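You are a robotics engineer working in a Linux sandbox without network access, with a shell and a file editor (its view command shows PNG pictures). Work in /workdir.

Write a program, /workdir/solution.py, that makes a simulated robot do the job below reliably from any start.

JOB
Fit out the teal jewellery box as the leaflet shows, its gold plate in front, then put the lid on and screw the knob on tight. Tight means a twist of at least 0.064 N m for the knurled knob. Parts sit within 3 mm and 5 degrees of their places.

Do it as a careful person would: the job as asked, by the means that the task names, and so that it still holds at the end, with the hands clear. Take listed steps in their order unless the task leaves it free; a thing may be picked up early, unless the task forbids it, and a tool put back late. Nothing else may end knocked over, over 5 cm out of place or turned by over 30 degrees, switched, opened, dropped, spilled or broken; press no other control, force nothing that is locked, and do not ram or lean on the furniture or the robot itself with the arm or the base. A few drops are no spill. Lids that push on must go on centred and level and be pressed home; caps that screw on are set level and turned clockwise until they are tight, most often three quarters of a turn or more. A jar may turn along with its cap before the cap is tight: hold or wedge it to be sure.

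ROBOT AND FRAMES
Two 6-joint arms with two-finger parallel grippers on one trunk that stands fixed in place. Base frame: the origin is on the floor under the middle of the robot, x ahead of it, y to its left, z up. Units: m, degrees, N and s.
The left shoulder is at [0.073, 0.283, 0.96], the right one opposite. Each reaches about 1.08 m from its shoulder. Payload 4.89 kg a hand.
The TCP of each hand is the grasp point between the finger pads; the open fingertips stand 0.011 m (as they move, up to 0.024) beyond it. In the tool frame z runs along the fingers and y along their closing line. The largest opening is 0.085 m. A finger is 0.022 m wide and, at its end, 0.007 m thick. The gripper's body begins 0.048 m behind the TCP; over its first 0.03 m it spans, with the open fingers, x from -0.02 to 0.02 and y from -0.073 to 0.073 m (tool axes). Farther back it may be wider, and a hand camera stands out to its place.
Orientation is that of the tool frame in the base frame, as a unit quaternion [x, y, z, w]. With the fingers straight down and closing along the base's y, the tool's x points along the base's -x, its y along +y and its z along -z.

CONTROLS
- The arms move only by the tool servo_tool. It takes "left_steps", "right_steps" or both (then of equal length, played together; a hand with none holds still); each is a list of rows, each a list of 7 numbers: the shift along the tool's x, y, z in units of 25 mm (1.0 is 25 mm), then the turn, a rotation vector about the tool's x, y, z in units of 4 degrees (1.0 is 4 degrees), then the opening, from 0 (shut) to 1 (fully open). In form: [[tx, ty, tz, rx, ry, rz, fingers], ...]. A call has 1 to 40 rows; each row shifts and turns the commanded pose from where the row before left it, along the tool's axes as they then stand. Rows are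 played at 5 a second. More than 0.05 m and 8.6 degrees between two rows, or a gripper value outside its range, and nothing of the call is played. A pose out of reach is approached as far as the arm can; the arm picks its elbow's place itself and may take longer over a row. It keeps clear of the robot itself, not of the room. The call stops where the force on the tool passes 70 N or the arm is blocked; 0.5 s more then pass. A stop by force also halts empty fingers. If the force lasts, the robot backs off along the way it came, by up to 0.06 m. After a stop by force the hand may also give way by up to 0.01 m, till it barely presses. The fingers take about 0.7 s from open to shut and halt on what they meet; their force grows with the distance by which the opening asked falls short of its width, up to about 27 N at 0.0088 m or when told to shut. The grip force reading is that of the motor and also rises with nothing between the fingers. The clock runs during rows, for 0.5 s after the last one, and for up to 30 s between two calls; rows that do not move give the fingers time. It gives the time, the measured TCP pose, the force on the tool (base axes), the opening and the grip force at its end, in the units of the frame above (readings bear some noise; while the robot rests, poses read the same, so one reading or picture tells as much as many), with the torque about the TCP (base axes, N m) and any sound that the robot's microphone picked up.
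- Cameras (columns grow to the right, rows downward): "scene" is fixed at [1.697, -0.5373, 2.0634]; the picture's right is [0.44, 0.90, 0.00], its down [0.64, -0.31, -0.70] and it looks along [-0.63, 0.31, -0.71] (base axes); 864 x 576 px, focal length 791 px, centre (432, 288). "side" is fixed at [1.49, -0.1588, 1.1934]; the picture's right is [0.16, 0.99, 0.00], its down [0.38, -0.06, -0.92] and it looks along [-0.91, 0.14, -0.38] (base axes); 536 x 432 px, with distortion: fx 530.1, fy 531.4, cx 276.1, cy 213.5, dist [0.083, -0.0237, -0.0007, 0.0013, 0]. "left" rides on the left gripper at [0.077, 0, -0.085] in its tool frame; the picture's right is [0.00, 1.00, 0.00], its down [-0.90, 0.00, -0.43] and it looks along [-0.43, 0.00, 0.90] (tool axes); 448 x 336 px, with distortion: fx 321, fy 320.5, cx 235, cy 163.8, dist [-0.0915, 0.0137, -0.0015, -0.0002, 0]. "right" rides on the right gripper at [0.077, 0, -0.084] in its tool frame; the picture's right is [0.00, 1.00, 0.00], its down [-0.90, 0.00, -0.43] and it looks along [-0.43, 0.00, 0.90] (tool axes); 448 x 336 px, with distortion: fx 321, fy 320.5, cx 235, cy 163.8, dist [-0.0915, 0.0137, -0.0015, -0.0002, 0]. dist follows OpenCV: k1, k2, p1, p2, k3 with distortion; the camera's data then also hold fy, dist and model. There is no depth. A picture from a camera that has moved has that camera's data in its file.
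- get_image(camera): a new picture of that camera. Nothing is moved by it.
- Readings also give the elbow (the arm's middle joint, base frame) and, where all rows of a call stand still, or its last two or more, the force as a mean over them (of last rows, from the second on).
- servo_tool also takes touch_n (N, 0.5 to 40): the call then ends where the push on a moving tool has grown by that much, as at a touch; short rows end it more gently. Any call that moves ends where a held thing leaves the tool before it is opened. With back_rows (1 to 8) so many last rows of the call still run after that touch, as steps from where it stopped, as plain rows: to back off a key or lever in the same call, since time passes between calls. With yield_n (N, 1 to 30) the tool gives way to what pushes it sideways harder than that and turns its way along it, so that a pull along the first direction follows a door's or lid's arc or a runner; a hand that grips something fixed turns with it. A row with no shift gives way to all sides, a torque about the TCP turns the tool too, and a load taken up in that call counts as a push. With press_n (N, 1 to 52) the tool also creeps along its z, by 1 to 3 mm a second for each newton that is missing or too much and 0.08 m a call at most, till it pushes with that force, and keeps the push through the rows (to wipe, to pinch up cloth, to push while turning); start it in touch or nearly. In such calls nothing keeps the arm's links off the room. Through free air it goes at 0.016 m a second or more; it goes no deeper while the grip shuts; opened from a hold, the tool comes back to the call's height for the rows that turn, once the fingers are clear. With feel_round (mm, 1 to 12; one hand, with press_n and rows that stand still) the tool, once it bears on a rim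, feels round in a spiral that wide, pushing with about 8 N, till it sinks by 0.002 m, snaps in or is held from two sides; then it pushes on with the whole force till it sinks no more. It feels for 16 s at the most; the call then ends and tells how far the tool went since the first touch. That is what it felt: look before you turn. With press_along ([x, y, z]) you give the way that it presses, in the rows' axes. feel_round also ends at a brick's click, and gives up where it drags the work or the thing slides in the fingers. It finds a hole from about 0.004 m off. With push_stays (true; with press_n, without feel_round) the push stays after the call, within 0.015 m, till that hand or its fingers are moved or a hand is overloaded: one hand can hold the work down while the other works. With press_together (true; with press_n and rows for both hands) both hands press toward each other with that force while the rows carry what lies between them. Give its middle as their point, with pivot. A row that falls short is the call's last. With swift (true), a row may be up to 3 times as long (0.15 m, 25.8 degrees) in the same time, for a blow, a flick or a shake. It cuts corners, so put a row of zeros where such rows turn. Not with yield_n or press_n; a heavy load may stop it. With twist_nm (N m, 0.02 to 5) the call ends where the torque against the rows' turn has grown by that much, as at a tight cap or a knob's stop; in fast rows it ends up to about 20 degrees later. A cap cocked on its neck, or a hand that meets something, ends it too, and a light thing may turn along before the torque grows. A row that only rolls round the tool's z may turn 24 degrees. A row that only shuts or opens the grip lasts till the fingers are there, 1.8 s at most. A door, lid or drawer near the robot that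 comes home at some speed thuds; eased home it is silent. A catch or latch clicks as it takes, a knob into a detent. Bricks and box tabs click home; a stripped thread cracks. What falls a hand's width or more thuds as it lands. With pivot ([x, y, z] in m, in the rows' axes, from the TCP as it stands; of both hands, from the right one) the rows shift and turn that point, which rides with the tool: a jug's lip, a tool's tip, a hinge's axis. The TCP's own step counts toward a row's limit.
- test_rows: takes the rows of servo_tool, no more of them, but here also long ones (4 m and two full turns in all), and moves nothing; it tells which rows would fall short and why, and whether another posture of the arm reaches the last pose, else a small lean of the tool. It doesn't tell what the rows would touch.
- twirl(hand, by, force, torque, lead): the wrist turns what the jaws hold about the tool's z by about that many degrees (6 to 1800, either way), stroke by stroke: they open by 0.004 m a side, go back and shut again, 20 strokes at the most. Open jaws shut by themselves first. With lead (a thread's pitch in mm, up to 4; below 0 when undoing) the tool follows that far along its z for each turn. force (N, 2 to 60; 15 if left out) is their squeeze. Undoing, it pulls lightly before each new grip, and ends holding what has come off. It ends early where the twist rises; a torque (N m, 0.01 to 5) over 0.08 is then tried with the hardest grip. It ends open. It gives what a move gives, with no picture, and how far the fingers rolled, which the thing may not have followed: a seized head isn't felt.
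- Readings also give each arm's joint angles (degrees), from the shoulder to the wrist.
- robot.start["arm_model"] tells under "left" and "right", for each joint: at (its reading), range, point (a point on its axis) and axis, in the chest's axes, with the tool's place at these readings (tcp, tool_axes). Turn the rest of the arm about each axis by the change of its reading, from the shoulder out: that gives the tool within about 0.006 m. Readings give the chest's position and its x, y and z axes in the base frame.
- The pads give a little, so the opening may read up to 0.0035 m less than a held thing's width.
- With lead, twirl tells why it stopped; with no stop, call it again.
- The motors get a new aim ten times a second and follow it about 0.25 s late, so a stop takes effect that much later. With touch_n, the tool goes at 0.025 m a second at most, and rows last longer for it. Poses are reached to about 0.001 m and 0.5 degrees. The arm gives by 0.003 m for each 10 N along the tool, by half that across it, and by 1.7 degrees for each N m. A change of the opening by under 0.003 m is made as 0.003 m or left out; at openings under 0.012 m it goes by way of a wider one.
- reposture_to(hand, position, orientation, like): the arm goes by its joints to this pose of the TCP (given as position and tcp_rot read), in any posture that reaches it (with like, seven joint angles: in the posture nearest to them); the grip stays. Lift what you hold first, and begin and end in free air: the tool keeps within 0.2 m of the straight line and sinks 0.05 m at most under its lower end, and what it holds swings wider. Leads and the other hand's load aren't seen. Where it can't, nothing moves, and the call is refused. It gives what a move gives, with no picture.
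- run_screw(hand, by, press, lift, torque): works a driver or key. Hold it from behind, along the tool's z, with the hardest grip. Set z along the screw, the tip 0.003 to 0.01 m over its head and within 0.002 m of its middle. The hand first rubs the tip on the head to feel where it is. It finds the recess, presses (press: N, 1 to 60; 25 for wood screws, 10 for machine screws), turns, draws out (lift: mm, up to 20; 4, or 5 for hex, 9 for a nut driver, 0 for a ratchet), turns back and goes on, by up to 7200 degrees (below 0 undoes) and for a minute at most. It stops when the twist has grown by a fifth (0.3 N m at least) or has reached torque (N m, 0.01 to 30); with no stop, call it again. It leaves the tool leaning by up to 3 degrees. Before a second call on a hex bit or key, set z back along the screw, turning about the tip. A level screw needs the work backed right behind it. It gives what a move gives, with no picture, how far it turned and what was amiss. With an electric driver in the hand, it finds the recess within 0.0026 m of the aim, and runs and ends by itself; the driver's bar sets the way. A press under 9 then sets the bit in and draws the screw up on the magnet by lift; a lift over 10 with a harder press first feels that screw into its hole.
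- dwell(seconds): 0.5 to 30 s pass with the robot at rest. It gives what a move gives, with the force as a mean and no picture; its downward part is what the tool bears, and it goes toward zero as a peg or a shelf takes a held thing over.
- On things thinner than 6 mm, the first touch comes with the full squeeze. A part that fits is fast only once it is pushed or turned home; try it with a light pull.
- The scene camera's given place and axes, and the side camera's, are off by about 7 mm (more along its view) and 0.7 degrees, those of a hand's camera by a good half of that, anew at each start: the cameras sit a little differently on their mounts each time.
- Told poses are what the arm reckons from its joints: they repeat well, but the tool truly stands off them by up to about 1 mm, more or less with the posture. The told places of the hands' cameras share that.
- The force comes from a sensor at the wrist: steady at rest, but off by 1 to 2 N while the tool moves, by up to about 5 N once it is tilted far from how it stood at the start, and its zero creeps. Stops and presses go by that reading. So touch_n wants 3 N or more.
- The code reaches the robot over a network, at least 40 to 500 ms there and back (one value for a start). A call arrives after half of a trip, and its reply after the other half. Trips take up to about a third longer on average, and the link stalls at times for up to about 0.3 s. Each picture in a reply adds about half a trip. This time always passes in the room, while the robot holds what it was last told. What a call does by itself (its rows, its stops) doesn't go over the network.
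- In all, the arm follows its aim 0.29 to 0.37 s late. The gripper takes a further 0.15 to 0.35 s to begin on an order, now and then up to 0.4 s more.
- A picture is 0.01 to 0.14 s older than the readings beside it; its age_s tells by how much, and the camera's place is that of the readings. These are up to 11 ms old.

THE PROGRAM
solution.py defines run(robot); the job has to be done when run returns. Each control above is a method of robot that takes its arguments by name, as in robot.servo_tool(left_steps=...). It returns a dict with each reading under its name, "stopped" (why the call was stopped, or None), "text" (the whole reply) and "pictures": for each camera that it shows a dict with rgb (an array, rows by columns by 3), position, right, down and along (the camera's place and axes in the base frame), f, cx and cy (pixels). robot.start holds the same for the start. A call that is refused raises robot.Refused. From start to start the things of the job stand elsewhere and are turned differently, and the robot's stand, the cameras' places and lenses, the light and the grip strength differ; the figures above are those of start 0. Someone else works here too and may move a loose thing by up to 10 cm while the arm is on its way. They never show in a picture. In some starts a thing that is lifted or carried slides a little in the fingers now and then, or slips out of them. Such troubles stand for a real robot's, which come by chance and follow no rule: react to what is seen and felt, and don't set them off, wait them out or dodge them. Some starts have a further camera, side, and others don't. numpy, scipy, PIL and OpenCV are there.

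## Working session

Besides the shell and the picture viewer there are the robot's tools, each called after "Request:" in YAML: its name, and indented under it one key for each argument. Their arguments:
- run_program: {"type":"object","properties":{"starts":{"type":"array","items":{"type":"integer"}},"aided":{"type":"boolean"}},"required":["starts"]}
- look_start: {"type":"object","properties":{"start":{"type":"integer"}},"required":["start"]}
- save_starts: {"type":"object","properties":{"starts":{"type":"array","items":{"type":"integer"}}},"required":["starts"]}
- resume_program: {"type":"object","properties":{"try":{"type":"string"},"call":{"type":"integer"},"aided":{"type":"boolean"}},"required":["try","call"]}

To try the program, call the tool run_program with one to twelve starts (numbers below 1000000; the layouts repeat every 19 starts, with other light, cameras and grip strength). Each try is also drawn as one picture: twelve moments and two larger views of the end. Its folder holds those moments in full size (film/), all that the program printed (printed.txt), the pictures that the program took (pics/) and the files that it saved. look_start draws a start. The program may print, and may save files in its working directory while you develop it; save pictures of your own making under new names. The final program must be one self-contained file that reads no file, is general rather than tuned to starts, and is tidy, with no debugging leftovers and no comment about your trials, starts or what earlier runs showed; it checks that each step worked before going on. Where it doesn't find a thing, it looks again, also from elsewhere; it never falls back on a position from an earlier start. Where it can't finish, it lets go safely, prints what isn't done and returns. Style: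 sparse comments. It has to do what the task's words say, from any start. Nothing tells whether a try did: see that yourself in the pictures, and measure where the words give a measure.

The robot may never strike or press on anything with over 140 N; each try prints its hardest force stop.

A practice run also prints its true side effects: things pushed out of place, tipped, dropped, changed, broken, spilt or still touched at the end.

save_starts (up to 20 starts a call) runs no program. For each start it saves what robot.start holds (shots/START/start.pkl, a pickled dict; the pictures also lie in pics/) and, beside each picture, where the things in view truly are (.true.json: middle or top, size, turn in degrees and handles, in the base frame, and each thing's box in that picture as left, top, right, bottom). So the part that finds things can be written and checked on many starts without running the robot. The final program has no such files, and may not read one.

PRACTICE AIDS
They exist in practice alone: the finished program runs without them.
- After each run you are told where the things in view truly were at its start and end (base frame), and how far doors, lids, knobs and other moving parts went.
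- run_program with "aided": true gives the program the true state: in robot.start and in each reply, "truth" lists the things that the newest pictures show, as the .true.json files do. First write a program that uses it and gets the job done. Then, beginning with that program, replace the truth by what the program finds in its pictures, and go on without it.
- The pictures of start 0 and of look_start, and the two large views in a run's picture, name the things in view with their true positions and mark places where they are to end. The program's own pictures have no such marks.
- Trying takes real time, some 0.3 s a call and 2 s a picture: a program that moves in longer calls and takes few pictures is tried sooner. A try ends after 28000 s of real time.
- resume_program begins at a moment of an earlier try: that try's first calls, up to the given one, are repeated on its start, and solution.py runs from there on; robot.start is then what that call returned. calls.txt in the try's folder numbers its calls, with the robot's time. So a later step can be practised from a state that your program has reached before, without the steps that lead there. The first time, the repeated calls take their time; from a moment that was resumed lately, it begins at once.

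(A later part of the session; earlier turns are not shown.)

View /workdir/tmp/a.png

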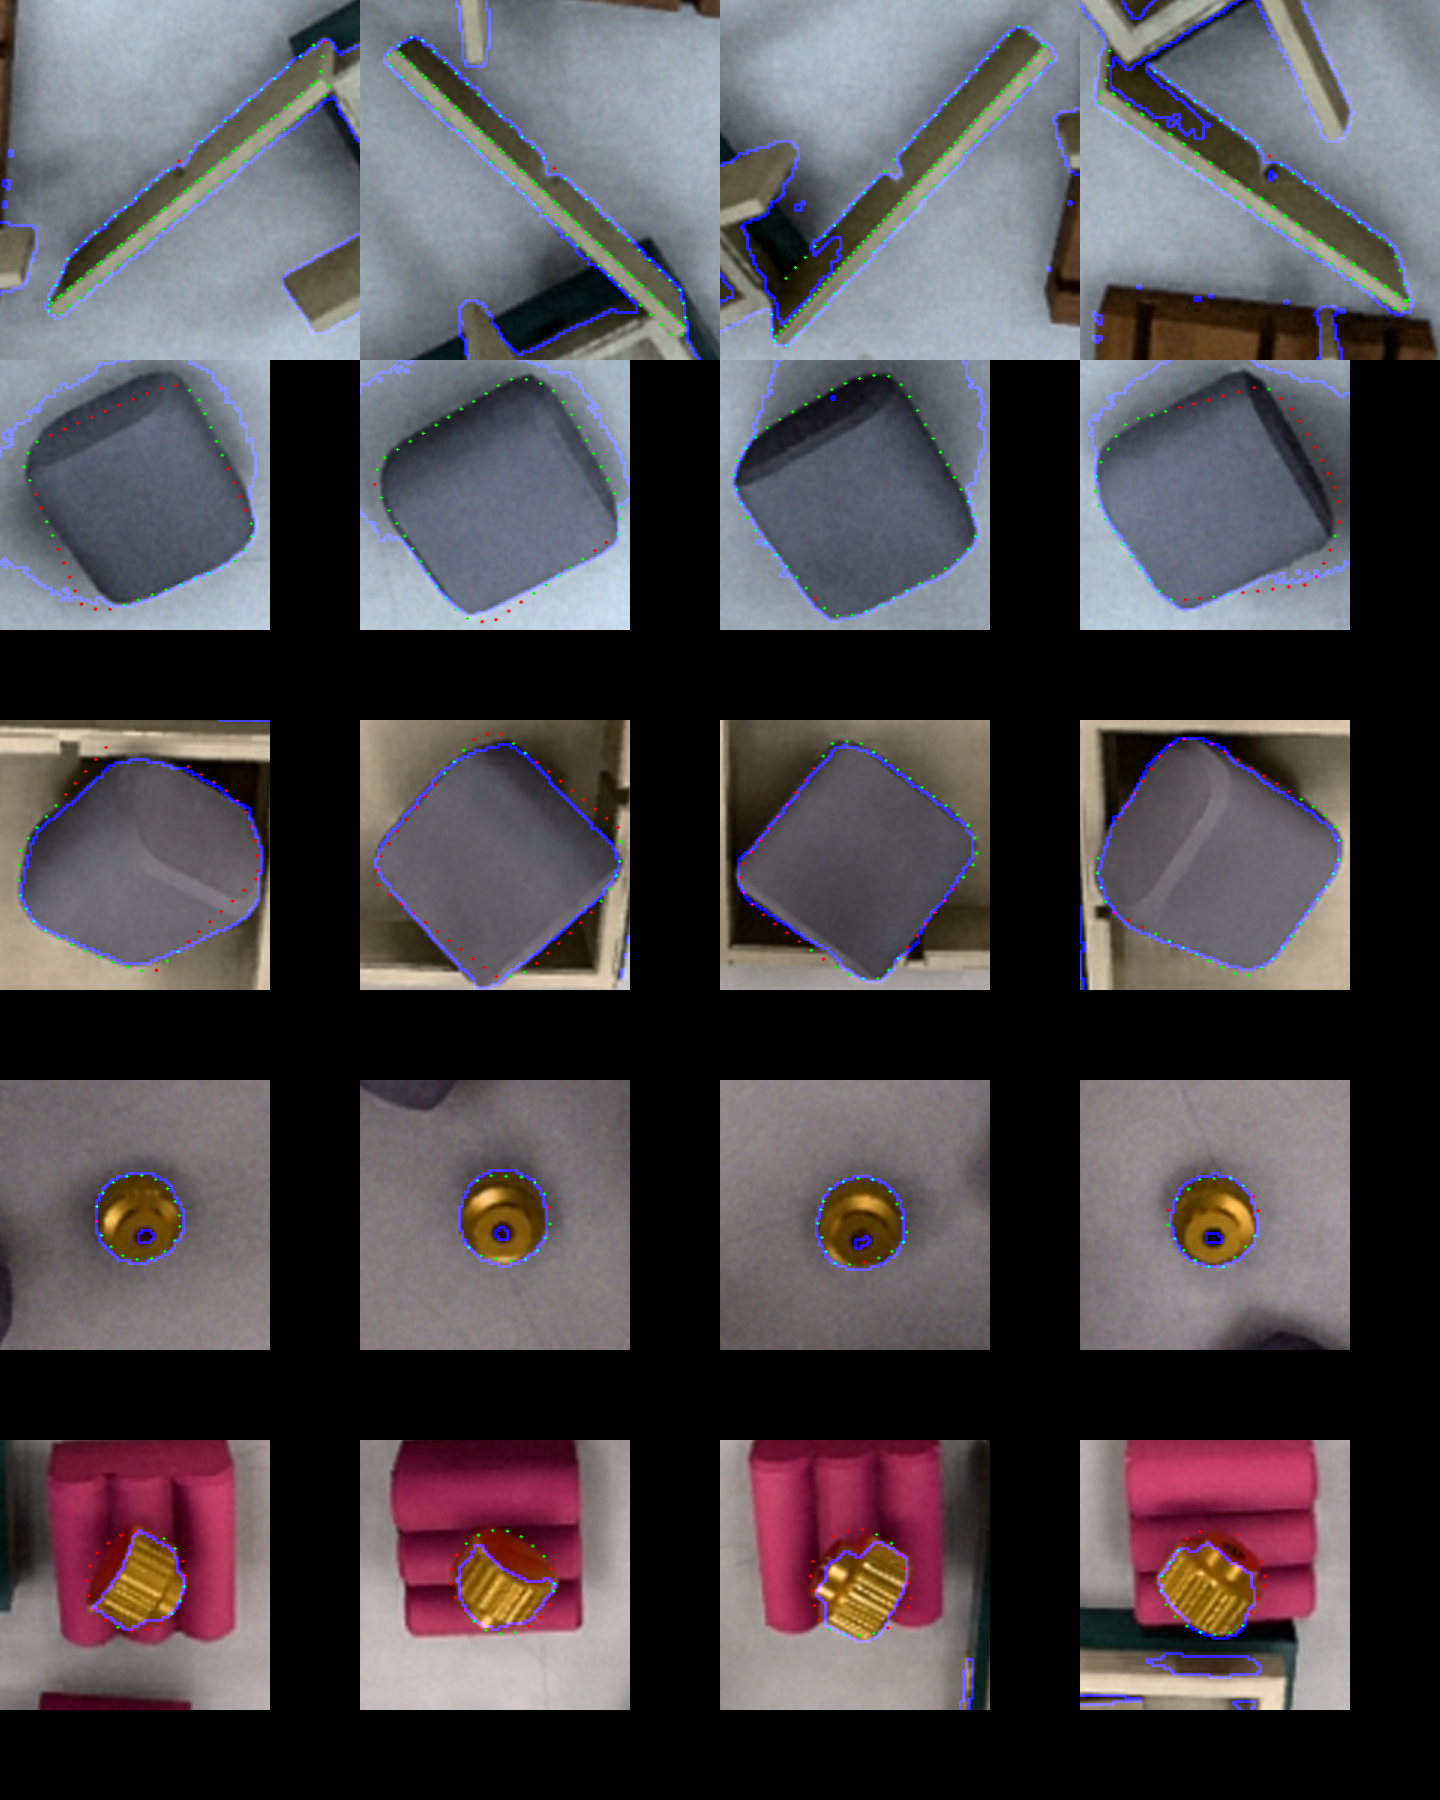

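```bash
cd /workdir; ls; ls src src_v1 tmp; wc -l src/*; cat build.sh; cat src/a_core.py src/b_models.py
```

```text
__pycache__
build.sh
pics
runs
shots
solution.py
src
src_v1
start0
tmp
src:
a_core.py
b_models.py
c_vision.py
d_arm.py
e_job.py

src_v1:
a_core.py
b_models.py
c_vision.py
d_arm.py
e_job.py

tmp:
a.png
all.py
b.png
base.py
c.png
col.py
dev.py
dr.py
hook.py
m0.png
m1.png
m2.png
m2.py
m3.py
meas.py
mont.py
o.png
replay.py
samples.py
t_one.py
t_rec.py
x_data.py
x_first.py
x_knob.py
x_slip.py
x_stat.py
x_survey.py
x_touch.py
   74 src/a_core.py
  146 src/b_models.py
  502 src/c_vision.py
  144 src/d_arm.py
  396 src/e_job.py
 1262 total
#!/bin/bash
cd /workdir
cat src/*.py > solution.py
if [ "$1" != final ]; then cat tmp/hook.py >> solution.py; for f in "$@"; do cat tmp/$f.py >> solution.py; done; fi
python3 -m py_compile solution.py
"""Fits out the teal jewellery box, puts its lid on and screws the knob tight."""
import itertools

import cv2
import numpy as np
from scipy import ndimage
from scipy.spatial.transform import Rotation

MM = 0.001
UP = np.array([0.0, 0.0, 1.0])
DOWN = np.diag([-1.0, 1.0, -1.0])


# ---------------------------------------------------------------- poses

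def pose(p=(0, 0, 0), R=None):
    T = np.eye(4)
    T[:3, 3] = p
    if R is not None:
        T[:3, :3] = R
    return T


def rot(vec):
    return cv2.Rodrigues(np.asarray(vec, float))[0]


def rot_vec(R):
    return Rotation.from_matrix(R).as_rotvec()


def rx(deg):
    return rot([np.radians(deg), 0, 0])


def ry(deg):
    return rot([0, np.radians(deg), 0])


def rz(deg):
    return rot([0, 0, np.radians(deg)])


def inv(T):
    return pose(-T[:3, :3].T @ T[:3, 3], T[:3, :3].T)


def apply(T, points):
    return np.asarray(points) @ T[:3, :3].T + T[:3, 3]


def nudge(T, step):
    """T shifted and turned in its own axes."""
    return T @ pose(step[:3], rot(step[3:]))


def raised(T, dz):
    return pose((0, 0, dz)) @ T


def yaw_of(T):
    return np.degrees(np.arctan2(T[1, 0], T[0, 0]))


def wrap(deg, period=360):
    return (deg + period / 2) % period - period / 2


def gap(A, B):
    """Distance and angle (degrees) between two poses."""
    D = inv(A) @ B
    return np.linalg.norm(D[:3, 3]), np.degrees(np.linalg.norm(rot_vec(D[:3, :3])))


# ---------------------------------------------------------------- the things, in mm about the middle of each foot

class Part:
    """A convex piece whose outline shows as a step in one colour channel, except behind other pieces."""

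    def __init__(self, points, channel=None, contrast=0.2, behind=(), facing=None):
        self.points = np.asarray(points, float) * MM
        self.channel, self.contrast, self.behind, self.facing = channel, contrast, behind, facing


class Kind:
    """`core` are points that show `colour`; the thing looks the same after a turn by `period`."""

    def __init__(self, name, size, period, colour, core, model, blocks=None):
        self.name, self.period, self.colour, self.model = name, period, colour, model
        self.size = np.array(size, float) * MM
        self.core = np.array(core, float) * MM
        self.corners = np.array(block(size[0], size[1], 0, size[2])) * MM
        self.blocks = bounds(blocks or [self.corners / MM])
        self.middle = UP * self.size[2] / 2


def block(length, width, low, high, x=0.0, y=0.0):
    return [(x + i * length / 2, y + j * width / 2, z)
            for i in (-1, 1) for j in (-1, 1) for z in sorted({low, high})]


def bounds(blocks):
    return np.array([(np.min(points, 0), np.max(points, 0)) for points in blocks]) * MM


def drum(radius, low, high):
    turn = np.linspace(0, 2 * np.pi, 32, endpoint=False)
    return [(radius * np.cos(a), radius * np.sin(a), z) for a in turn for z in sorted({low, high})]


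def grid(xs, ys, zs):
    return list(itertools.product(xs, ys, zs))


def walls(length, width, thick, low, high):
    return [piece for side in (-1, 1) for piece in (block(thick, width, low, high, x=side * (length - thick) / 2),
                                                    block(length, thick, low, high, y=side * (width - thick) / 2))]


def ring_pad_model():
    arc = np.linspace(0, np.pi, 9)
    pieces = [block(49, 49.6, 3, 30) + block(46, 46, 0, 0)]
    pieces += [[(x, y + 8 * np.cos(a), 30 + 7.2 * np.sin(a)) for x in (-24.5, 24.5) for a in arc]
               for y in (-16.8, 0, 16.8)]
    return [Part(piece, "pink", 0.25, [(j, 0.5) for j in range(4) if j != i]) for i, piece in enumerate(pieces)]


def pillow_model():
    turn = np.linspace(0, 2 * np.pi, 40, endpoint=False)
    across, up = (np.sign(v) * np.abs(v) ** 0.56 for v in (np.cos(turn), np.sin(turn)))
    return [Part([(end * x, (25 - less) * a, 18.5 + (18.9 - less) * b) for end in (-1, 1)
                  for x, less in ((24.8, 3.8), (20.8, 0)) for a, b in zip(across, up)], "grey", 0.15)]


def divider(name, length, notches, notch_span):
    ends = (-length / 2, length / 2)
    model = [Part(grid(ends, [2 * side], (0, 26)), "any", 0.1, facing=(0, side, 0)) for side in (-1, 1)]
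    model += [Part(grid(ends, (-2, 2), [13 + 13 * side]), "any", 0.1, facing=(0, 0, side)) for side in (-1, 1)]
    kind = Kind(name, (length, 4, 26), 180, "cream", grid(np.linspace(-0.43, 0.43, 8) * length, [0], (5, 21)), model)
    kind.notches = [Part(grid((x - 2.2, x + 2.2), [2 * side], notch_span), "any", 0.2, facing=(0, side, 0))
                    for x in notches for side in (-1, 1)]
    return kind


GROOVES, GROOVE_FLOOR = (-37, 0, 37), 8

BOX = Kind("box", (187, 131, 32), 180, "cream", grid((-60, 0, 60), (-58, 58), [32]), [
    Part(block(187, 131, 0, 19.2), "dark", behind=[(1, 2)]),
    Part(block(178.2, 122.1, 19.2, 31.9), "cream"),
    Part(block(163.9, 108, 32, 32), "dark", 0.1)],
    [block(187, 131, 0, 5)] + walls(187, 131, 11.5, 5, 19.2) + walls(178, 122, 7, 19.2, 32))
LID = Kind("lid", (187, 131, 33), 180, "teal", grid((-65, -40, 40, 65), (-35, 0, 35), [33]), [
    Part(block(186.3, 130.4, 0, 32.8), "dark"),
    Part(block(162.8, 107.6, 33, 33), "gold"),
    Part(block(158.6, 103.6, 33, 33), "plain")],
    [block(187, 131, 0, 33), block(20, 20, 33, 47)])
RACK = Kind("divider rack", (130, 102, 18), 360, "brown", grid((-45, 0, 45), (-22, -15, 15, 22), [18]), [
    Part(block(129.7, 101.8, 0, 18), "dark", behind=[(1, 2)]),
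    Part(block(170, 4, 8, 34, y=37))],
    [block(130, 102, 0, 8)] + [block(130, w, 8, 18, y=s * y) for s in (-1, 1) for w, y in ((31, 18.5), (11, 45.5))])
LONG_DIVIDER = divider("long divider", 170, (-27.75, 27.75), (13, 25))
SHORT_DIVIDER = divider("short divider", 106, [0], (1, 13))
PAD_CORE = grid((-15, 0, 15), (-15, 0, 15), (9, 30))
RING_PAD = Kind("ring pad", (50, 50, 37), 180, "pink", PAD_CORE, ring_pad_model())
PILLOW = Kind("watch pillow", (50, 50, 37), 180, "grey", PAD_CORE, pillow_model())
EARRING_PAD = Kind("earring pad", (50, 50, 37), 90, "blue", PAD_CORE, [
    Part(block(49.5, 49.5, 3, 35.5) + block(47, 47, 0, 37), "blue", 0.25)])
KNOB = Kind("knob", (24.5, 24.5, 18), 1, "gold", grid((-6, 0, 6), (-6, 0, 6), (8, 14)), [
    Part(drum(12, 5.7, 17.8), "gold", 0.25, [(1, 0.5)]),
    Part(drum(8.5, 0, 5.7), "gold", 0.25, [(0, 0.5)])])
DIVIDERS = (LONG_DIVIDER, SHORT_DIVIDER)
PADS = (RING_PAD, PILLOW, EARRING_PAD)

PLATE = np.array(grid((-12, -6, 0, 6, 12), [-66], (8, 10, 12))) * MM
RIM, FLOOR, LEDGE, BOSS_TOP = 32 * MM, 5 * MM, 19.2 * MM, 42 * MM
CELL = 55.5 * MM
TABLE_GUESS = 0.74


class Solid:
    """Blocks, each given by its lowest and highest corner, at a pose."""

    def __init__(self, blocks, T):
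        self.blocks, self.pose = blocks, T

    @property
    def corners(self):
        return apply(self.pose, [corner for low, high in self.blocks for corner in grid(*zip(low, high))])

    def distance(self, points):
        local = apply(inv(self.pose), points)[..., None, :]
        outside = np.maximum(self.blocks[:, 0] - local, local - self.blocks[:, 1])
        return (np.linalg.norm(np.maximum(outside, 0), axis=-1) + np.minimum(outside.max(-1), 0)).min(-1)

    def hides(self, eye, points):
        origin = apply(inv(self.pose), eye)
        rays = apply(inv(self.pose), points) - origin + 1e-9
        limit = 1 - 6 * MM / np.linalg.norm(rays, axis=-1)
        hit = np.zeros(len(rays), bool)
        for low, high in self.blocks:
            a, b = (low - 1.2 * MM - origin) / rays, (high + 1.2 * MM - origin) / rays
            enter, leave = np.minimum(a, b).max(1), np.maximum(a, b).min(1)
            hit |= (enter < np.minimum(leave, limit)) & (leave > 0)
        return hit


class Thing(Solid):
    def __init__(self, kind, T):
        super().__init__(kind.blocks, T)
        self.kind = kind

    @property
    def centre(self):
        return apply(self.pose, self.kind.middle)


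def clearance(solids, points):
    return np.min([solid.distance(points) for solid in solids], axis=0)
```

```bash
cd /workdir; cat src/c_vision.py
```

```text
# ---------------------------------------------------------------- pictures

CHANNELS = {
    "light": (1 / 3, 1 / 3, 1 / 3),
    "dark": (-1 / 3, -1 / 3, -1 / 3),
    "cream": (1.0, 1.0, -2.0),
    "pink": (1.0, -1.0, 0.0),
    "blue": (-1.0, 0.0, 1.0),
    "gold": (1.0, 0.0, -1.0),
    "plain": (-1.0, 0.0, 1.0),
    "grey": (-1.3, -0.3, 0.9),
}
COLOURS = {  # hue, saturation and value, as a share of the table's brightness
    "pink": ((315, 358), (0.35, 1), (0.08, 9)),
    "blue": ((205, 245), (0.4, 1), (0.08, 9)),
    "teal": ((140, 205), (0.12, 1), (0.03, 0.9)),
    "gold": ((27, 58), (0.3, 1), (0.2, 9)),
    "cream": ((28, 70), (0.08, 0.62), (0.2, 9)),
    "brown": ((5, 33), (0.3, 1), (0.06, 0.8)),
    "grey": ((0, 360), (0, 0.3), (0.08, 0.9)),
}


class Camera:
    """What is learnt about a camera: its error on the mount and its colour cast."""

    def __init__(self):
        self.error = np.zeros(6)
        self.white = None


class View:
    def __init__(self, picture, camera, blind=()):
        self.camera = camera
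        self.blind = list(blind)
        axes = np.column_stack([picture[k] for k in ("right", "down", "along")])
        self.told = pose(picture["position"], Rotation.from_matrix(axes).as_matrix())
        self.f = np.array([picture["f"], picture.get("fy", picture["f"])], float)
        self.c = np.array([picture["cx"], picture["cy"]], float)
        self.dist = np.array(picture.get("dist", np.zeros(5)), float)
        self.raw = np.asarray(picture["rgb"], np.float32)
        self.size = np.array(self.raw.shape[1::-1])
        self.balance()

    def balance(self):
        white = self.table_colour() if self.camera.white is None else self.camera.white
        self.rgb = self.raw / white.astype(np.float32)
        self._layers = {}

    def table_colour(self):
        pixels = cv2.blur(self.raw, (5, 5))[::4, ::4].reshape(-1, 3)
        level = pixels.sum(1)
        low, high = np.percentile(level, [75, 95])
        return np.median(pixels[(level >= low) & (level <= high)], axis=0)

    @property
    def pose(self):
        return nudge(self.told, self.camera.error)

    @property
    def eye(self):
        return self.pose[:3, 3]

    def channel(self, name):
        """One of CHANNELS, or as "any" both brightness and yellowness, for edges of either sign."""
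        if name not in self._layers:
            if name == "any":
                mix = np.array([(1 / 3, 1 / 3, 1 / 3), (0.6, 0.6, -1.2)], np.float32)
                self._layers[name] = np.log(self.rgb + 0.15) @ mix.T
            else:
                self._layers[name] = self.rgb @ np.array(CHANNELS[name], np.float32)
        return self._layers[name]

    def mask(self, colour):
        if (colour,) not in self._layers:
            hsv = cv2.cvtColor(cv2.GaussianBlur(self.rgb, (0, 0), 0.8), cv2.COLOR_RGB2HSV)
            low, high = np.array(COLOURS[colour]).T
            mask = ((hsv >= low) & (hsv <= high)).all(2)
            if colour == "grey":
                light = self.channel("light")
                width = int(0.085 * self.f[0] / max(self.pose[2, 3] - TABLE_GUESS, 0.1))
                around = cv2.morphologyEx(cv2.blur(light, (5, 5)), cv2.MORPH_CLOSE, np.ones((width, width)))
                mask &= (light < 0.75 * around) & (cv2.blur(self.channel("blue"), (5, 5)) > -0.025)
            self._layers[colour,] = mask.astype(np.float32)
        return self._layers[colour,]

    def edges(self):
        """For each of twelve directions, a map of the edges that run that way."""
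        if "edges" not in self._layers:
            image = cv2.GaussianBlur(self.channel("any"), (0, 0), 1.0)
            down, right = np.gradient(image, axis=(0, 1))
            across = [np.linalg.norm(down * np.cos(a) - right * np.sin(a), axis=2) for a in np.arange(12) * np.pi / 12]
            maps = [np.clip((across[k] - 2 * across[k - 6]) / 0.03, 0, 1).astype(np.float32) for k in range(12)]
            self._layers["edges"] = np.array([cv2.GaussianBlur(cv2.dilate(m, None), (0, 0), 1.0) for m in maps])
        return self._layers["edges"]

    def edge_at(self, points, headings):
        """How well an edge shows at each point, running that way; and whether the point is in the picture."""
        uv = self.project(points)
        run = self.project(points + 0.002 * headings) - uv
        turn = np.round(np.arctan2(run[..., 1], run[..., 0]) * 12 / np.pi).astype(int) % 12
        u, v = np.moveaxis(np.clip(np.round(uv), 0, self.size - 1).astype(int), -1, 0)
        inside = self.frames(uv)
        return self.edges()[turn, v, u] * inside, inside

    def shows(self, colour, points, hidden=()):
        """For those of the points that are in sight, whether they have that colour."""
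        points = points[self.sees(points, hidden)]
        return sample(self.mask(colour), self.project(points)) if len(points) else np.zeros(0)

    def flat(self, points, at=None):
        q = apply(inv(self.pose if at is None else at), points)
        return q[..., :2] / np.maximum(q[..., 2:], 0.01)

    def bend(self, xy):
        k1, k2, p1, p2, k3 = self.dist[:5]
        x, y = xy[..., 0], xy[..., 1]
        r2 = x * x + y * y
        s = np.minimum(r2, 1.5)
        k = 1 + s * (k1 + s * (k2 + s * k3))
        u = x * k + 2 * p1 * x * y + p2 * (r2 + 2 * x * x)
        v = y * k + 2 * p2 * x * y + p1 * (r2 + 2 * y * y)
        return np.stack([u, v], -1) * self.f + self.c

    def project(self, points, at=None):
        return self.bend(self.flat(points, at))

    def on_plane(self, pixels, z):
        K = np.array([[self.f[0], 0, self.c[0]], [0, self.f[1], self.c[1]], [0, 0, 1]])
        xy = cv2.undistortPoints(np.reshape(pixels, (-1, 1, 2)).astype(float), K, self.dist)[:, 0]
        T = self.pose
        rays = np.column_stack([xy, np.ones(len(xy))]) @ T[:3, :3].T
        return T[:3, 3] + rays * ((z - T[2, 3]) / np.minimum(rays[:, 2], -0.02))[..., None]

    def hull(self, points):
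        xy = self.flat(points)
        return cv2.convexHull((xy * 1000).astype(np.float32), returnPoints=False)[:, 0], xy

    def covers(self, points, xy, margin):
        """Which of the flat picture points lie within `margin` pixels of that solid's outline or in it."""
        order, corners = self.hull(points)
        if len(order) < 3:
            return np.zeros(len(xy), bool)
        a = corners[order]
        d = np.roll(a, -1, 0) - a
        out = np.column_stack([d[:, 1], -d[:, 0]]) / (np.linalg.norm(d, axis=1)[:, None] + 1e-12)
        return (xy @ out.T - (a * out).sum(1)).max(1) * self.f[0] < margin

    def frames(self, uv):
        return ((uv > 3) & (uv < self.size - 4)).all(-1)

    def sees(self, points, hidden=()):
        ok = self.frames(self.project(points))
        for solid in (*self.blind, *hidden):
            ok[ok] = ~solid.hides(self.eye, points[ok])
        return ok


def sample(image, uv):
    uv = np.asarray(uv, np.float32)
    at = uv if uv.ndim == 3 else uv[None]
    values = cv2.remap(image, at[..., 0], at[..., 1], cv2.INTER_LINEAR, borderMode=cv2.BORDER_REPLICATE)
    return values if uv.ndim == 3 else values[0]


class Marks:
    """Points on a model's outlines, each with the picture edge found nearest to it."""

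    def __init__(self, view, model, T, reach, hidden=()):
        eye = apply(inv(T), view.eye)
        parts = [part for part in model if part.channel and (
            part.facing is None or (eye - part.points[0]) @ part.facing > 0.12 * np.linalg.norm(eye))]
        outlines = [self._outline(view, part, model, T) for part in parts] + [(np.zeros((0, 3)),) * 2]
        owner = np.repeat(np.arange(len(outlines)), [len(points) for points, _ in outlines])
        points, headings = (np.concatenate(column) for column in zip(*outlines))
        keep = view.sees(apply(T, points), hidden)
        self.view, self.points, owner = view, points[keep], owner[keep]
        self.uv = view.project(apply(T, self.points))
        tangent = view.project(apply(T, self.points + 0.01 * headings[keep])) - self.uv
        tangent /= np.linalg.norm(tangent, axis=1)[:, None] + 1e-12
        self.normal = np.column_stack([tangent[:, 1], -tangent[:, 0]])
        self.offset, self.strength = np.zeros((2, len(owner)))
        for index in np.unique(owner):
            own = owner == index
            self.offset[own], self.strength[own] = self._search(parts[index], self.uv[own], self.normal[own], reach)
        self.target = self.uv + self.normal * self.offset[:, None]

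    @staticmethod
    def _outline(view, part, model, T, spacing=5.0):
        order, xy = view.hull(apply(T, part.points))
        after = np.roll(order, -1)
        lengths = np.minimum(np.linalg.norm(xy[after] - xy[order], axis=1) * view.f[0], 1500) + 1e-9
        ends = np.cumsum(lengths)
        s = np.arange(spacing / 2, ends[-1], spacing)
        side = np.searchsorted(ends, s)
        headings = part.points[after[side]] - part.points[order[side]]
        points = part.points[after[side]] - headings * ((ends[side] - s) / lengths[side])[:, None]
        keep = np.ones(len(s), bool)
        for other, margin in part.behind:
            keep &= ~view.covers(apply(T, model[other].points), view.flat(apply(T, points)), margin)
        return points[keep], headings[keep]

    def _search(self, part, uv, normal, reach):
        steps = np.arange(-reach - 3, reach + 3.01, 0.5)
        line = uv[:, None] + normal[:, None] * steps[None, :, None]
        tangent = normal[:, None, ::-1] * (-1, 1)
        image = self.view.channel(part.channel)
        profile = np.mean([sample(image, line + tangent * k) for k in (-2, -1, 0, 1, 2)], 0)
        slope = -6 * ndimage.gaussian_filter1d(profile, 1.5, axis=1, order=1, mode="nearest")
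        if slope.ndim == 3:
            slope = np.linalg.norm(slope, axis=2)
        peak = (slope >= np.roll(slope, 1, 1)) & (slope > np.roll(slope, -1, 1)) & (np.abs(steps) <= reach)
        clear = np.minimum(slope, 2 * part.contrast) if part.channel == "any" else slope
        merit = np.where(peak, np.sqrt(np.maximum(clear, 0)) * (1 - 0.5 * np.abs(steps) / reach), 0)
        best = np.clip(merit.argmax(1), 1, len(steps) - 2)
        left, top, right = (slope[np.arange(len(best)), best + k] for k in (-1, 0, 1))
        offset = steps[best] + 0.25 * (left - right) / np.minimum(left - 2 * top + right, -1e-9)
        seen = merit.max(1) > 0
        return np.where(seen, offset, 0), np.where(seen, np.clip(top / part.contrast * 1.5 - 0.5, 0, 1), 0)

    def misses(self, T, at=None):
        return ((self.view.project(apply(T, self.points), at) - self.target) * self.normal).sum(1)

    def agreement(self, slack=1.5):
        return self.strength * np.exp(-0.5 * (self.offset / slack) ** 2)


def solve(misses, weights, start, scale, spread):
    """Robust Gauss-Newton steps; `spread` is how far each unknown is expected to lie from zero."""
    x = np.array(start, float)
    for _ in range(3):
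        r = misses(x)
        J = np.column_stack([(misses(x + e * 1e-5) - r) / 1e-5 for e in np.eye(len(x))])
        w = weights / (1 + (r / scale) ** 2) / scale ** 2
        prior = 1 / np.square(spread)
        x = x - np.linalg.solve(J.T @ (J * w[:, None]) + np.diag(prior), J.T @ (w * r) + prior * x)
    return x


def fit(views, model, T, freedom, reaches=(10, 6, 4, 2.5, 2.5), hidden=()):
    """Moves T till the model's outlines lie on the pictures' edges; gives it and the share that agrees."""
    spread = np.array(freedom, float)
    free = spread > 0
    step = np.zeros(6)

    def moved(x):
        step[free] = x
        return nudge(T, step)

    x = np.zeros(free.sum())
    for reach in reaches:
        marks = [Marks(view, model, moved(x), reach, hidden) for view in views]
        weights = np.concatenate([m.strength for m in marks])
        if weights.sum() < 6:
            return moved(x), 0.0
        x = solve(lambda y: np.concatenate([m.misses(moved(y)) for m in marks]),
                  weights / 4, x, reach / 4, spread[free])
    return moved(x), agreement(views, model, moved(x), hidden)


def agreement(views, model, T, hidden=(), slack=1.5):
    votes = np.concatenate([Marks(view, model, T, 2 * slack, hidden).agreement(slack) for view in views])
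    return votes.sum() / max(len(votes), 12)


ON_TABLE = (0.02, 0.02, 0.001, 0, 0, 0.5)
ANYWHERE = (0.01, 0.01, 0.01, 0.4, 0.4, 0.4)


def pattern(view, kind, T):
    """How well grooves, studs, rosette or bore lie where T has them; None if they face away."""
    def level(channel, points):
        return sample(view.channel(channel), view.project(apply(T, np.array(points) * MM)))

    eye = apply(inv(T), view.eye)
    facing = eye[2] / np.linalg.norm(eye)
    if kind is KNOB and abs(facing) > 0.4:
        z = 18 * (facing > 0)
        bore = np.clip(3 * (1 - level("light", drum(1, z, z)).mean() / np.median(level("light", drum(5.5, z, z)))), 0, 1)
        return 1 - bore if facing > 0 else bore
    if facing < 0.4:
        return None
    if kind is RING_PAD:
        along = (-16, -8, 0, 8, 16)
        crests = level("pink", grid(along, (-16.8, 0, 16.8), [37])).reshape(5, 3)
        grooves = level("pink", grid(along, (-10, -8.4, -6.8, 6.8, 8.4, 10), [33])).reshape(5, 2, 3).min(2)
        return np.clip(4 * (1 - np.median(2 * grooves / (crests[:, 1:] + crests[:, :-1] + 1e-3))), 0, 1)
    if kind is EARRING_PAD:
        studs, plain = level("light", block(22, 22, 37, 37)), level("light", drum(5, 37, 37))
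        paler = level("gold", block(22, 22, 37, 37)) - level("gold", drum(5, 37, 37)).mean()
        return np.clip(4 * np.median(paler + np.abs(studs - plain.mean())), 0, 1)
    if kind is LID:
        return np.clip(4 * (np.median(level("gold", drum(16, 34, 34))) - np.median(level("gold", drum(32, 33, 33)))), 0, 1)
    return 1.0


def likeness(views, kind, T, hidden=()):
    """From 0 to 1: outlines, colour and pattern together."""
    colour = [view.shows(kind.colour, apply(T, kind.core), hidden) for view in views]
    seeing = [view for view, points in zip(views, colour) if len(points) >= len(kind.core) / 3]
    if not seeing:
        return 0.0
    if kind in DIVIDERS:
        marks = [min(1, 1.5 * agreement(seeing, kind.notches, T, hidden))]
    else:
        marks = [mark for mark in (pattern(view, kind, T) for view in seeing) if mark is not None] or [0.5]
    return agreement(seeing, kind.model, T, hidden) * (0.4 + 0.6 * np.concatenate(colour).mean()) * (0.6 + 0.4 * np.mean(marks))


def in_sight(view, kind, T):
    return view.sees(apply(T, kind.corners)).mean()


def patches(views, kind, middle, span, feet, count, known=()):
    """Places with a patch of the thing's colour and size, with its foot at one of those heights."""
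    cell = 3 * MM
    offsets = np.arange(-span, span, cell)
    x, y = np.meshgrid(middle[0] + offsets, middle[1] + offsets)
    half = kind.size[:2] / 2
    reach = int(np.linalg.norm(half + 0.02) / cell)
    around = np.stack(np.meshgrid(*[np.arange(-reach, reach + 1) * cell] * 2), -1)
    answers, labels = [], []
    for foot in feet:
        points = np.column_stack([x.ravel(), y.ravel(), np.full(x.size, foot + 0.6 * kind.size[2])])
        votes, seen = np.zeros((2, *x.shape), np.float32)
        for view in views:
            ok = view.sees(points)
            for twin in known:
                ok &= ~view.covers(twin.corners, view.flat(points), 2) | (twin.kind is not kind)
            seen += ok.reshape(x.shape)
            votes += ok.reshape(x.shape) * sample(view.mask(kind.colour), view.project(points).reshape(*x.shape, 2))
        for yaw in np.arange(0, 180, 7.5) if half[0] > 0.04 else (0, 45):
            out = (np.abs(around @ rz(yaw)[:2, :2]) - half).max(-1)
            inner, band = out < -min(cell, half[1] / 2), (out > cell) & (out < 5 * cell)
            shape = (inner / inner.sum() - 0.8 * band / band.sum()).astype(np.float32)
            answers.append(cv2.filter2D(votes / np.maximum(seen, min(len(views), 2)), -1, shape))
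            labels.append((foot, yaw))
    best = np.max(answers, 0)
    found = []
    while len(found) < count and best.max() > 0.25:
        at = np.unravel_index(best.argmax(), best.shape)
        foot, yaw = labels[np.argmax([answer[at] for answer in answers])]
        found.append(pose((x[at], y[at], foot), rz(yaw)))
        best[np.hypot(x - x[at], y - y[at]) < 1.7 * half[1]] = 0
    return found


def best_fit(views, kind, starts, freedom, hidden=(), wide=9 * MM):
    """Fits the thing from each of these poses; gives the likeness and the pose of the best."""
    wide = max(wide * views[0].f[0] / np.linalg.norm(views[0].eye - starts[0][:3, 3]), 5)
    reaches = (wide, wide * 0.7, wide * 0.45, min(4, wide / 2), 2.5)
    tried = [fit(views, kind.model, T, freedom, reaches, hidden)[0] for T in starts]
    return max(((likeness(views, kind, T, hidden), T) for T in tried), key=lambda entry: entry[0])


def best_turn(views, kind, T, freedom=ON_TABLE):
    large = kind.size[0] > 0.08
    starts = [T @ pose(R=rz(turn)) for turn in range(0, kind.period, 180 if large else 30)]
    return best_fit(views, kind, starts, freedom, wide=0.018 if large else 0.009)


def detect(view, kind, table, count=4, freedom=ON_TABLE):
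    """Things of that kind that stand on the table, the likeliest first."""
    places = patches([view], kind, view.on_plane(view.c, table)[0], 0.5, [table], count)
    found = [best_turn([view], kind, T, freedom) for T in places]
    found = [(score, T) for score, T in found if score > 0.3 and in_sight(view, kind, T) >= 0.5]
    return sorted(found, key=lambda entry: -entry[0])


def turned(kind, T, R):
    """T with the thing turned about its middle, in its own axes."""
    return T @ pose(kind.middle - R @ kind.middle, R)


def distinct(ranked, count, alike):
    kept = []
    for entry in ranked:
        if len(kept) < count and not any(alike(entry, other) for other in kept):
            kept.append(entry)
    return kept


def colour_guesses(views, kind, spot, table, known):
    """For each patch of the thing's colour, the poses that keep it best within that patch."""
    hull = np.vstack([part.points for part in kind.model])
    hull = (hull[::max(1, len(hull) // 40)] - kind.middle) * 0.95
    turns = Rotation.random(3000, random_state=1).as_matrix()
    for T in patches(views, kind, spot, 0.16, table + np.arange(0, 0.06, 0.007), 3, known):
        if kind is LID:
            yield [turned(kind, T, R) for R in (np.eye(3), rx(14), rx(-14), ry(14), ry(-14))]
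            continue
        points = apply(T, kind.middle) + hull @ turns.transpose(0, 2, 1)
        inside = sum(sample(cv2.GaussianBlur(view.mask(kind.colour), (0, 0), 3), view.project(points)).mean(1)
                     for view in views)
        ranked = [np.eye(3)] + list(T[:3, :3].T @ turns[np.argsort(-inside)[:300]])
        yield [turned(kind, T, R) for R in distinct(ranked, 10, lambda A, B: np.trace(A.T @ B) > 2.7)]


def free_lines(views, spot, table, known):
    """Straight edges in space that several pictures agree on and that no known thing accounts for."""
    heights = table + np.arange(0, 0.076, 0.002)
    along = np.linspace(0.05, 0.95, 8)[:, None]
    lines = []
    for view in views:
        for layer in np.moveaxis(view.channel("any"), 2, 0):
            grey = np.clip(cv2.GaussianBlur(layer, (0, 0), 0.8) * 150 + 200 - 100 * (layer.mean() > 0), 0, 255)
            found = cv2.createLineSegmentDetector().detect(grey.astype(np.uint8))[0]
            for ends in () if found is None else found.reshape(-1, 2, 2):
                a, b = view.on_plane(ends, heights[:, None]).transpose(1, 0, 2)
                if np.linalg.norm(ends[1] - ends[0]) < 28 or np.linalg.norm((a[9] + b[9]) / 2 - spot) > 0.18:
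                    continue
                run = (b[None] - a[:, None])[:, :, None]
                shown = [other.edge_at(a[:, None, None] + run * along, run) for other in views if other is not view]
                score = sum(edge.sum(-1) for edge, _ in shown) / np.maximum(sum(ok.sum(-1) for _, ok in shown), 12)
                i, j = np.unravel_index(score.argmax(), score.shape)
                if score[i, j] > 0.5 and np.median(clearance(known, a[i] + run[i, j] * along)) > 2.2 * MM:
                    lines.append((score[i, j] * np.linalg.norm(run[i, j]) ** 0.5, a[i], b[j]))
    return [line[1:] for line in sorted(lines, key=lambda line: -line[0])[:60]]


def wire_score(views, kind, poses):
    """For many poses of a divider, the share of its visible edges that show."""
    half = kind.size[0] / 2
    rows = [((x, y, z), (1, 0, 0)) for x, y, z in grid(np.linspace(-0.96, 0.96, 14) * half, (-2 * MM, 2 * MM), (0, 0.026))]
    rows += [((x, y, z), (0, 0, 1)) for x, y, z in grid((-half, half), (-2 * MM, 2 * MM), (0.005, 0.011, 0.015, 0.021))]
    points, headings = np.array(rows).transpose(1, 0, 2)
    outward = np.sign(points - kind.middle) * (np.abs(points - kind.middle) > kind.size / 2 - 0.1 * MM)
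    R = np.array(poses)[:, :3, :3].transpose(0, 2, 1)
    world = points @ R + np.array(poses)[:, None, :3, 3]
    total, count = 0, 0
    for view in views:
        visible = (((view.eye - world) @ R.transpose(0, 2, 1)) * outward).max(-1) > 0.02
        edge, inside = view.edge_at(world, headings @ R)
        total, count = total + (edge * visible).sum(1), count + (inside * visible).sum(1)
    return total / np.maximum(count, 100)


def divider_guesses(views, kind, spot, table, known):
    """Poses of the divider that have one of its long edges on a line that was seen."""
    def possible(poses):
        cores = np.array([apply(T, kind.core) for T in poses])
        free = (np.minimum(clearance(known, cores), cores[..., 2] - table) > -1.5 * MM).all(1)
        scores = wire_score(views, kind, poses) * free
        return scores.max(), poses[scores.argmax()]

    found = []
    for a, b in free_lines(views, spot, table, known):
        run = (b - a) / np.linalg.norm(b - a)
        side = np.cross(UP, run) / np.linalg.norm(np.cross(UP, run))
        line = pose((a + b) / 2, np.column_stack([run, side, np.cross(run, side)]))
        slack = max(kind.size[0] - np.linalg.norm(b - a), 0) / 2 + 5 * MM
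        _, T = possible([line @ pose((x, 0, 0), rx(roll)) @ pose((0, y, 0))
                         for x, roll, y in grid((-slack, 0, slack), range(0, 360, 10), (-2 * MM, 2 * MM))])
        shift = apply(inv(line), T[:3, 3])[0]
        found.append(possible([T @ pose((x - shift, 0, 0)) for x in np.arange(-slack, slack, 2 * MM)]))
    ranked = [T for score, T in sorted(found, key=lambda entry: -entry[0]) if score > 0.3]
    for T in distinct(ranked, 6, lambda A, B: np.linalg.norm(apply(A, kind.middle) - apply(B, kind.middle)) < 3 * MM):
        yield [T]


def recognise(views, kind, spot, table, known):
    """The likeness and the pose of a thing that may lie in any way near the spot."""
    best = (0.0, None)
    for starts in (divider_guesses if kind in DIVIDERS else colour_guesses)(views, kind, spot, table, known):
        score, T = best_fit(views, kind, starts, ANYWHERE, known, 3 * MM if kind in DIVIDERS else 0.012)
        if score > 0.2 and kind is not LID:
            flips = [np.eye(3), rx(180)] + [rz(90), rz(90) @ rx(180)] * (kind in PADS)
            score, T = best_fit(views, kind, [turned(kind, T, R) for R in flips], ANYWHERE, known, 3 * MM)
        core = apply(T, kind.core)
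        if score > best[0] and min(clearance(known, core).min(), core[:, 2].min() - table) > -2 * MM:
            best = (score, T)
    return best


def calibrate(views, camera, T):
    """Finds the camera's error on its mount and the box's pose together, from pictures of the box."""
    spread = np.array([4 * MM, 4 * MM, 10 * MM, 0.01, 0.01, 0.01, 0.02, 0.02, 0.03, 0.1])

    def box(x):
        return nudge(T, [*x[6:9], 0, 0, x[9]])

    x = np.concatenate([camera.error, np.zeros(4)])
    for reach in (14, 10, 8, 6, 4, 3, 2.5, 2):
        marks = [Marks(view, BOX.model, box(x), reach) for view in views]
        x = solve(lambda y: np.concatenate([m.misses(box(y), nudge(m.view.told, y[:6])) for m in marks]),
                  np.concatenate([m.strength for m in marks]) / 4, x, reach / 4, spread)
        camera.error = x[:6]
    return box(x), agreement(views, BOX.model, box(x))


def plate_in_front(views, T, hidden):
    """Above 0 if the gold plate is on the box's -y side, below 0 if on the other, None if neither is in sight."""
    votes = []
    for view, side in itertools.product(views, (1, -1)):
        points = apply(T, PLATE * (1, side, 1))
        sight = view.eye - points.mean(0)
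        facing = -side * T[:3, 1] @ sight / np.linalg.norm(sight)
        if facing * view.f[0] / np.linalg.norm(sight) > 200:
            votes += list(side * (2 * view.shows("gold", points, hidden) - 1))
    return np.mean(votes) if len(votes) >= 10 else None
```

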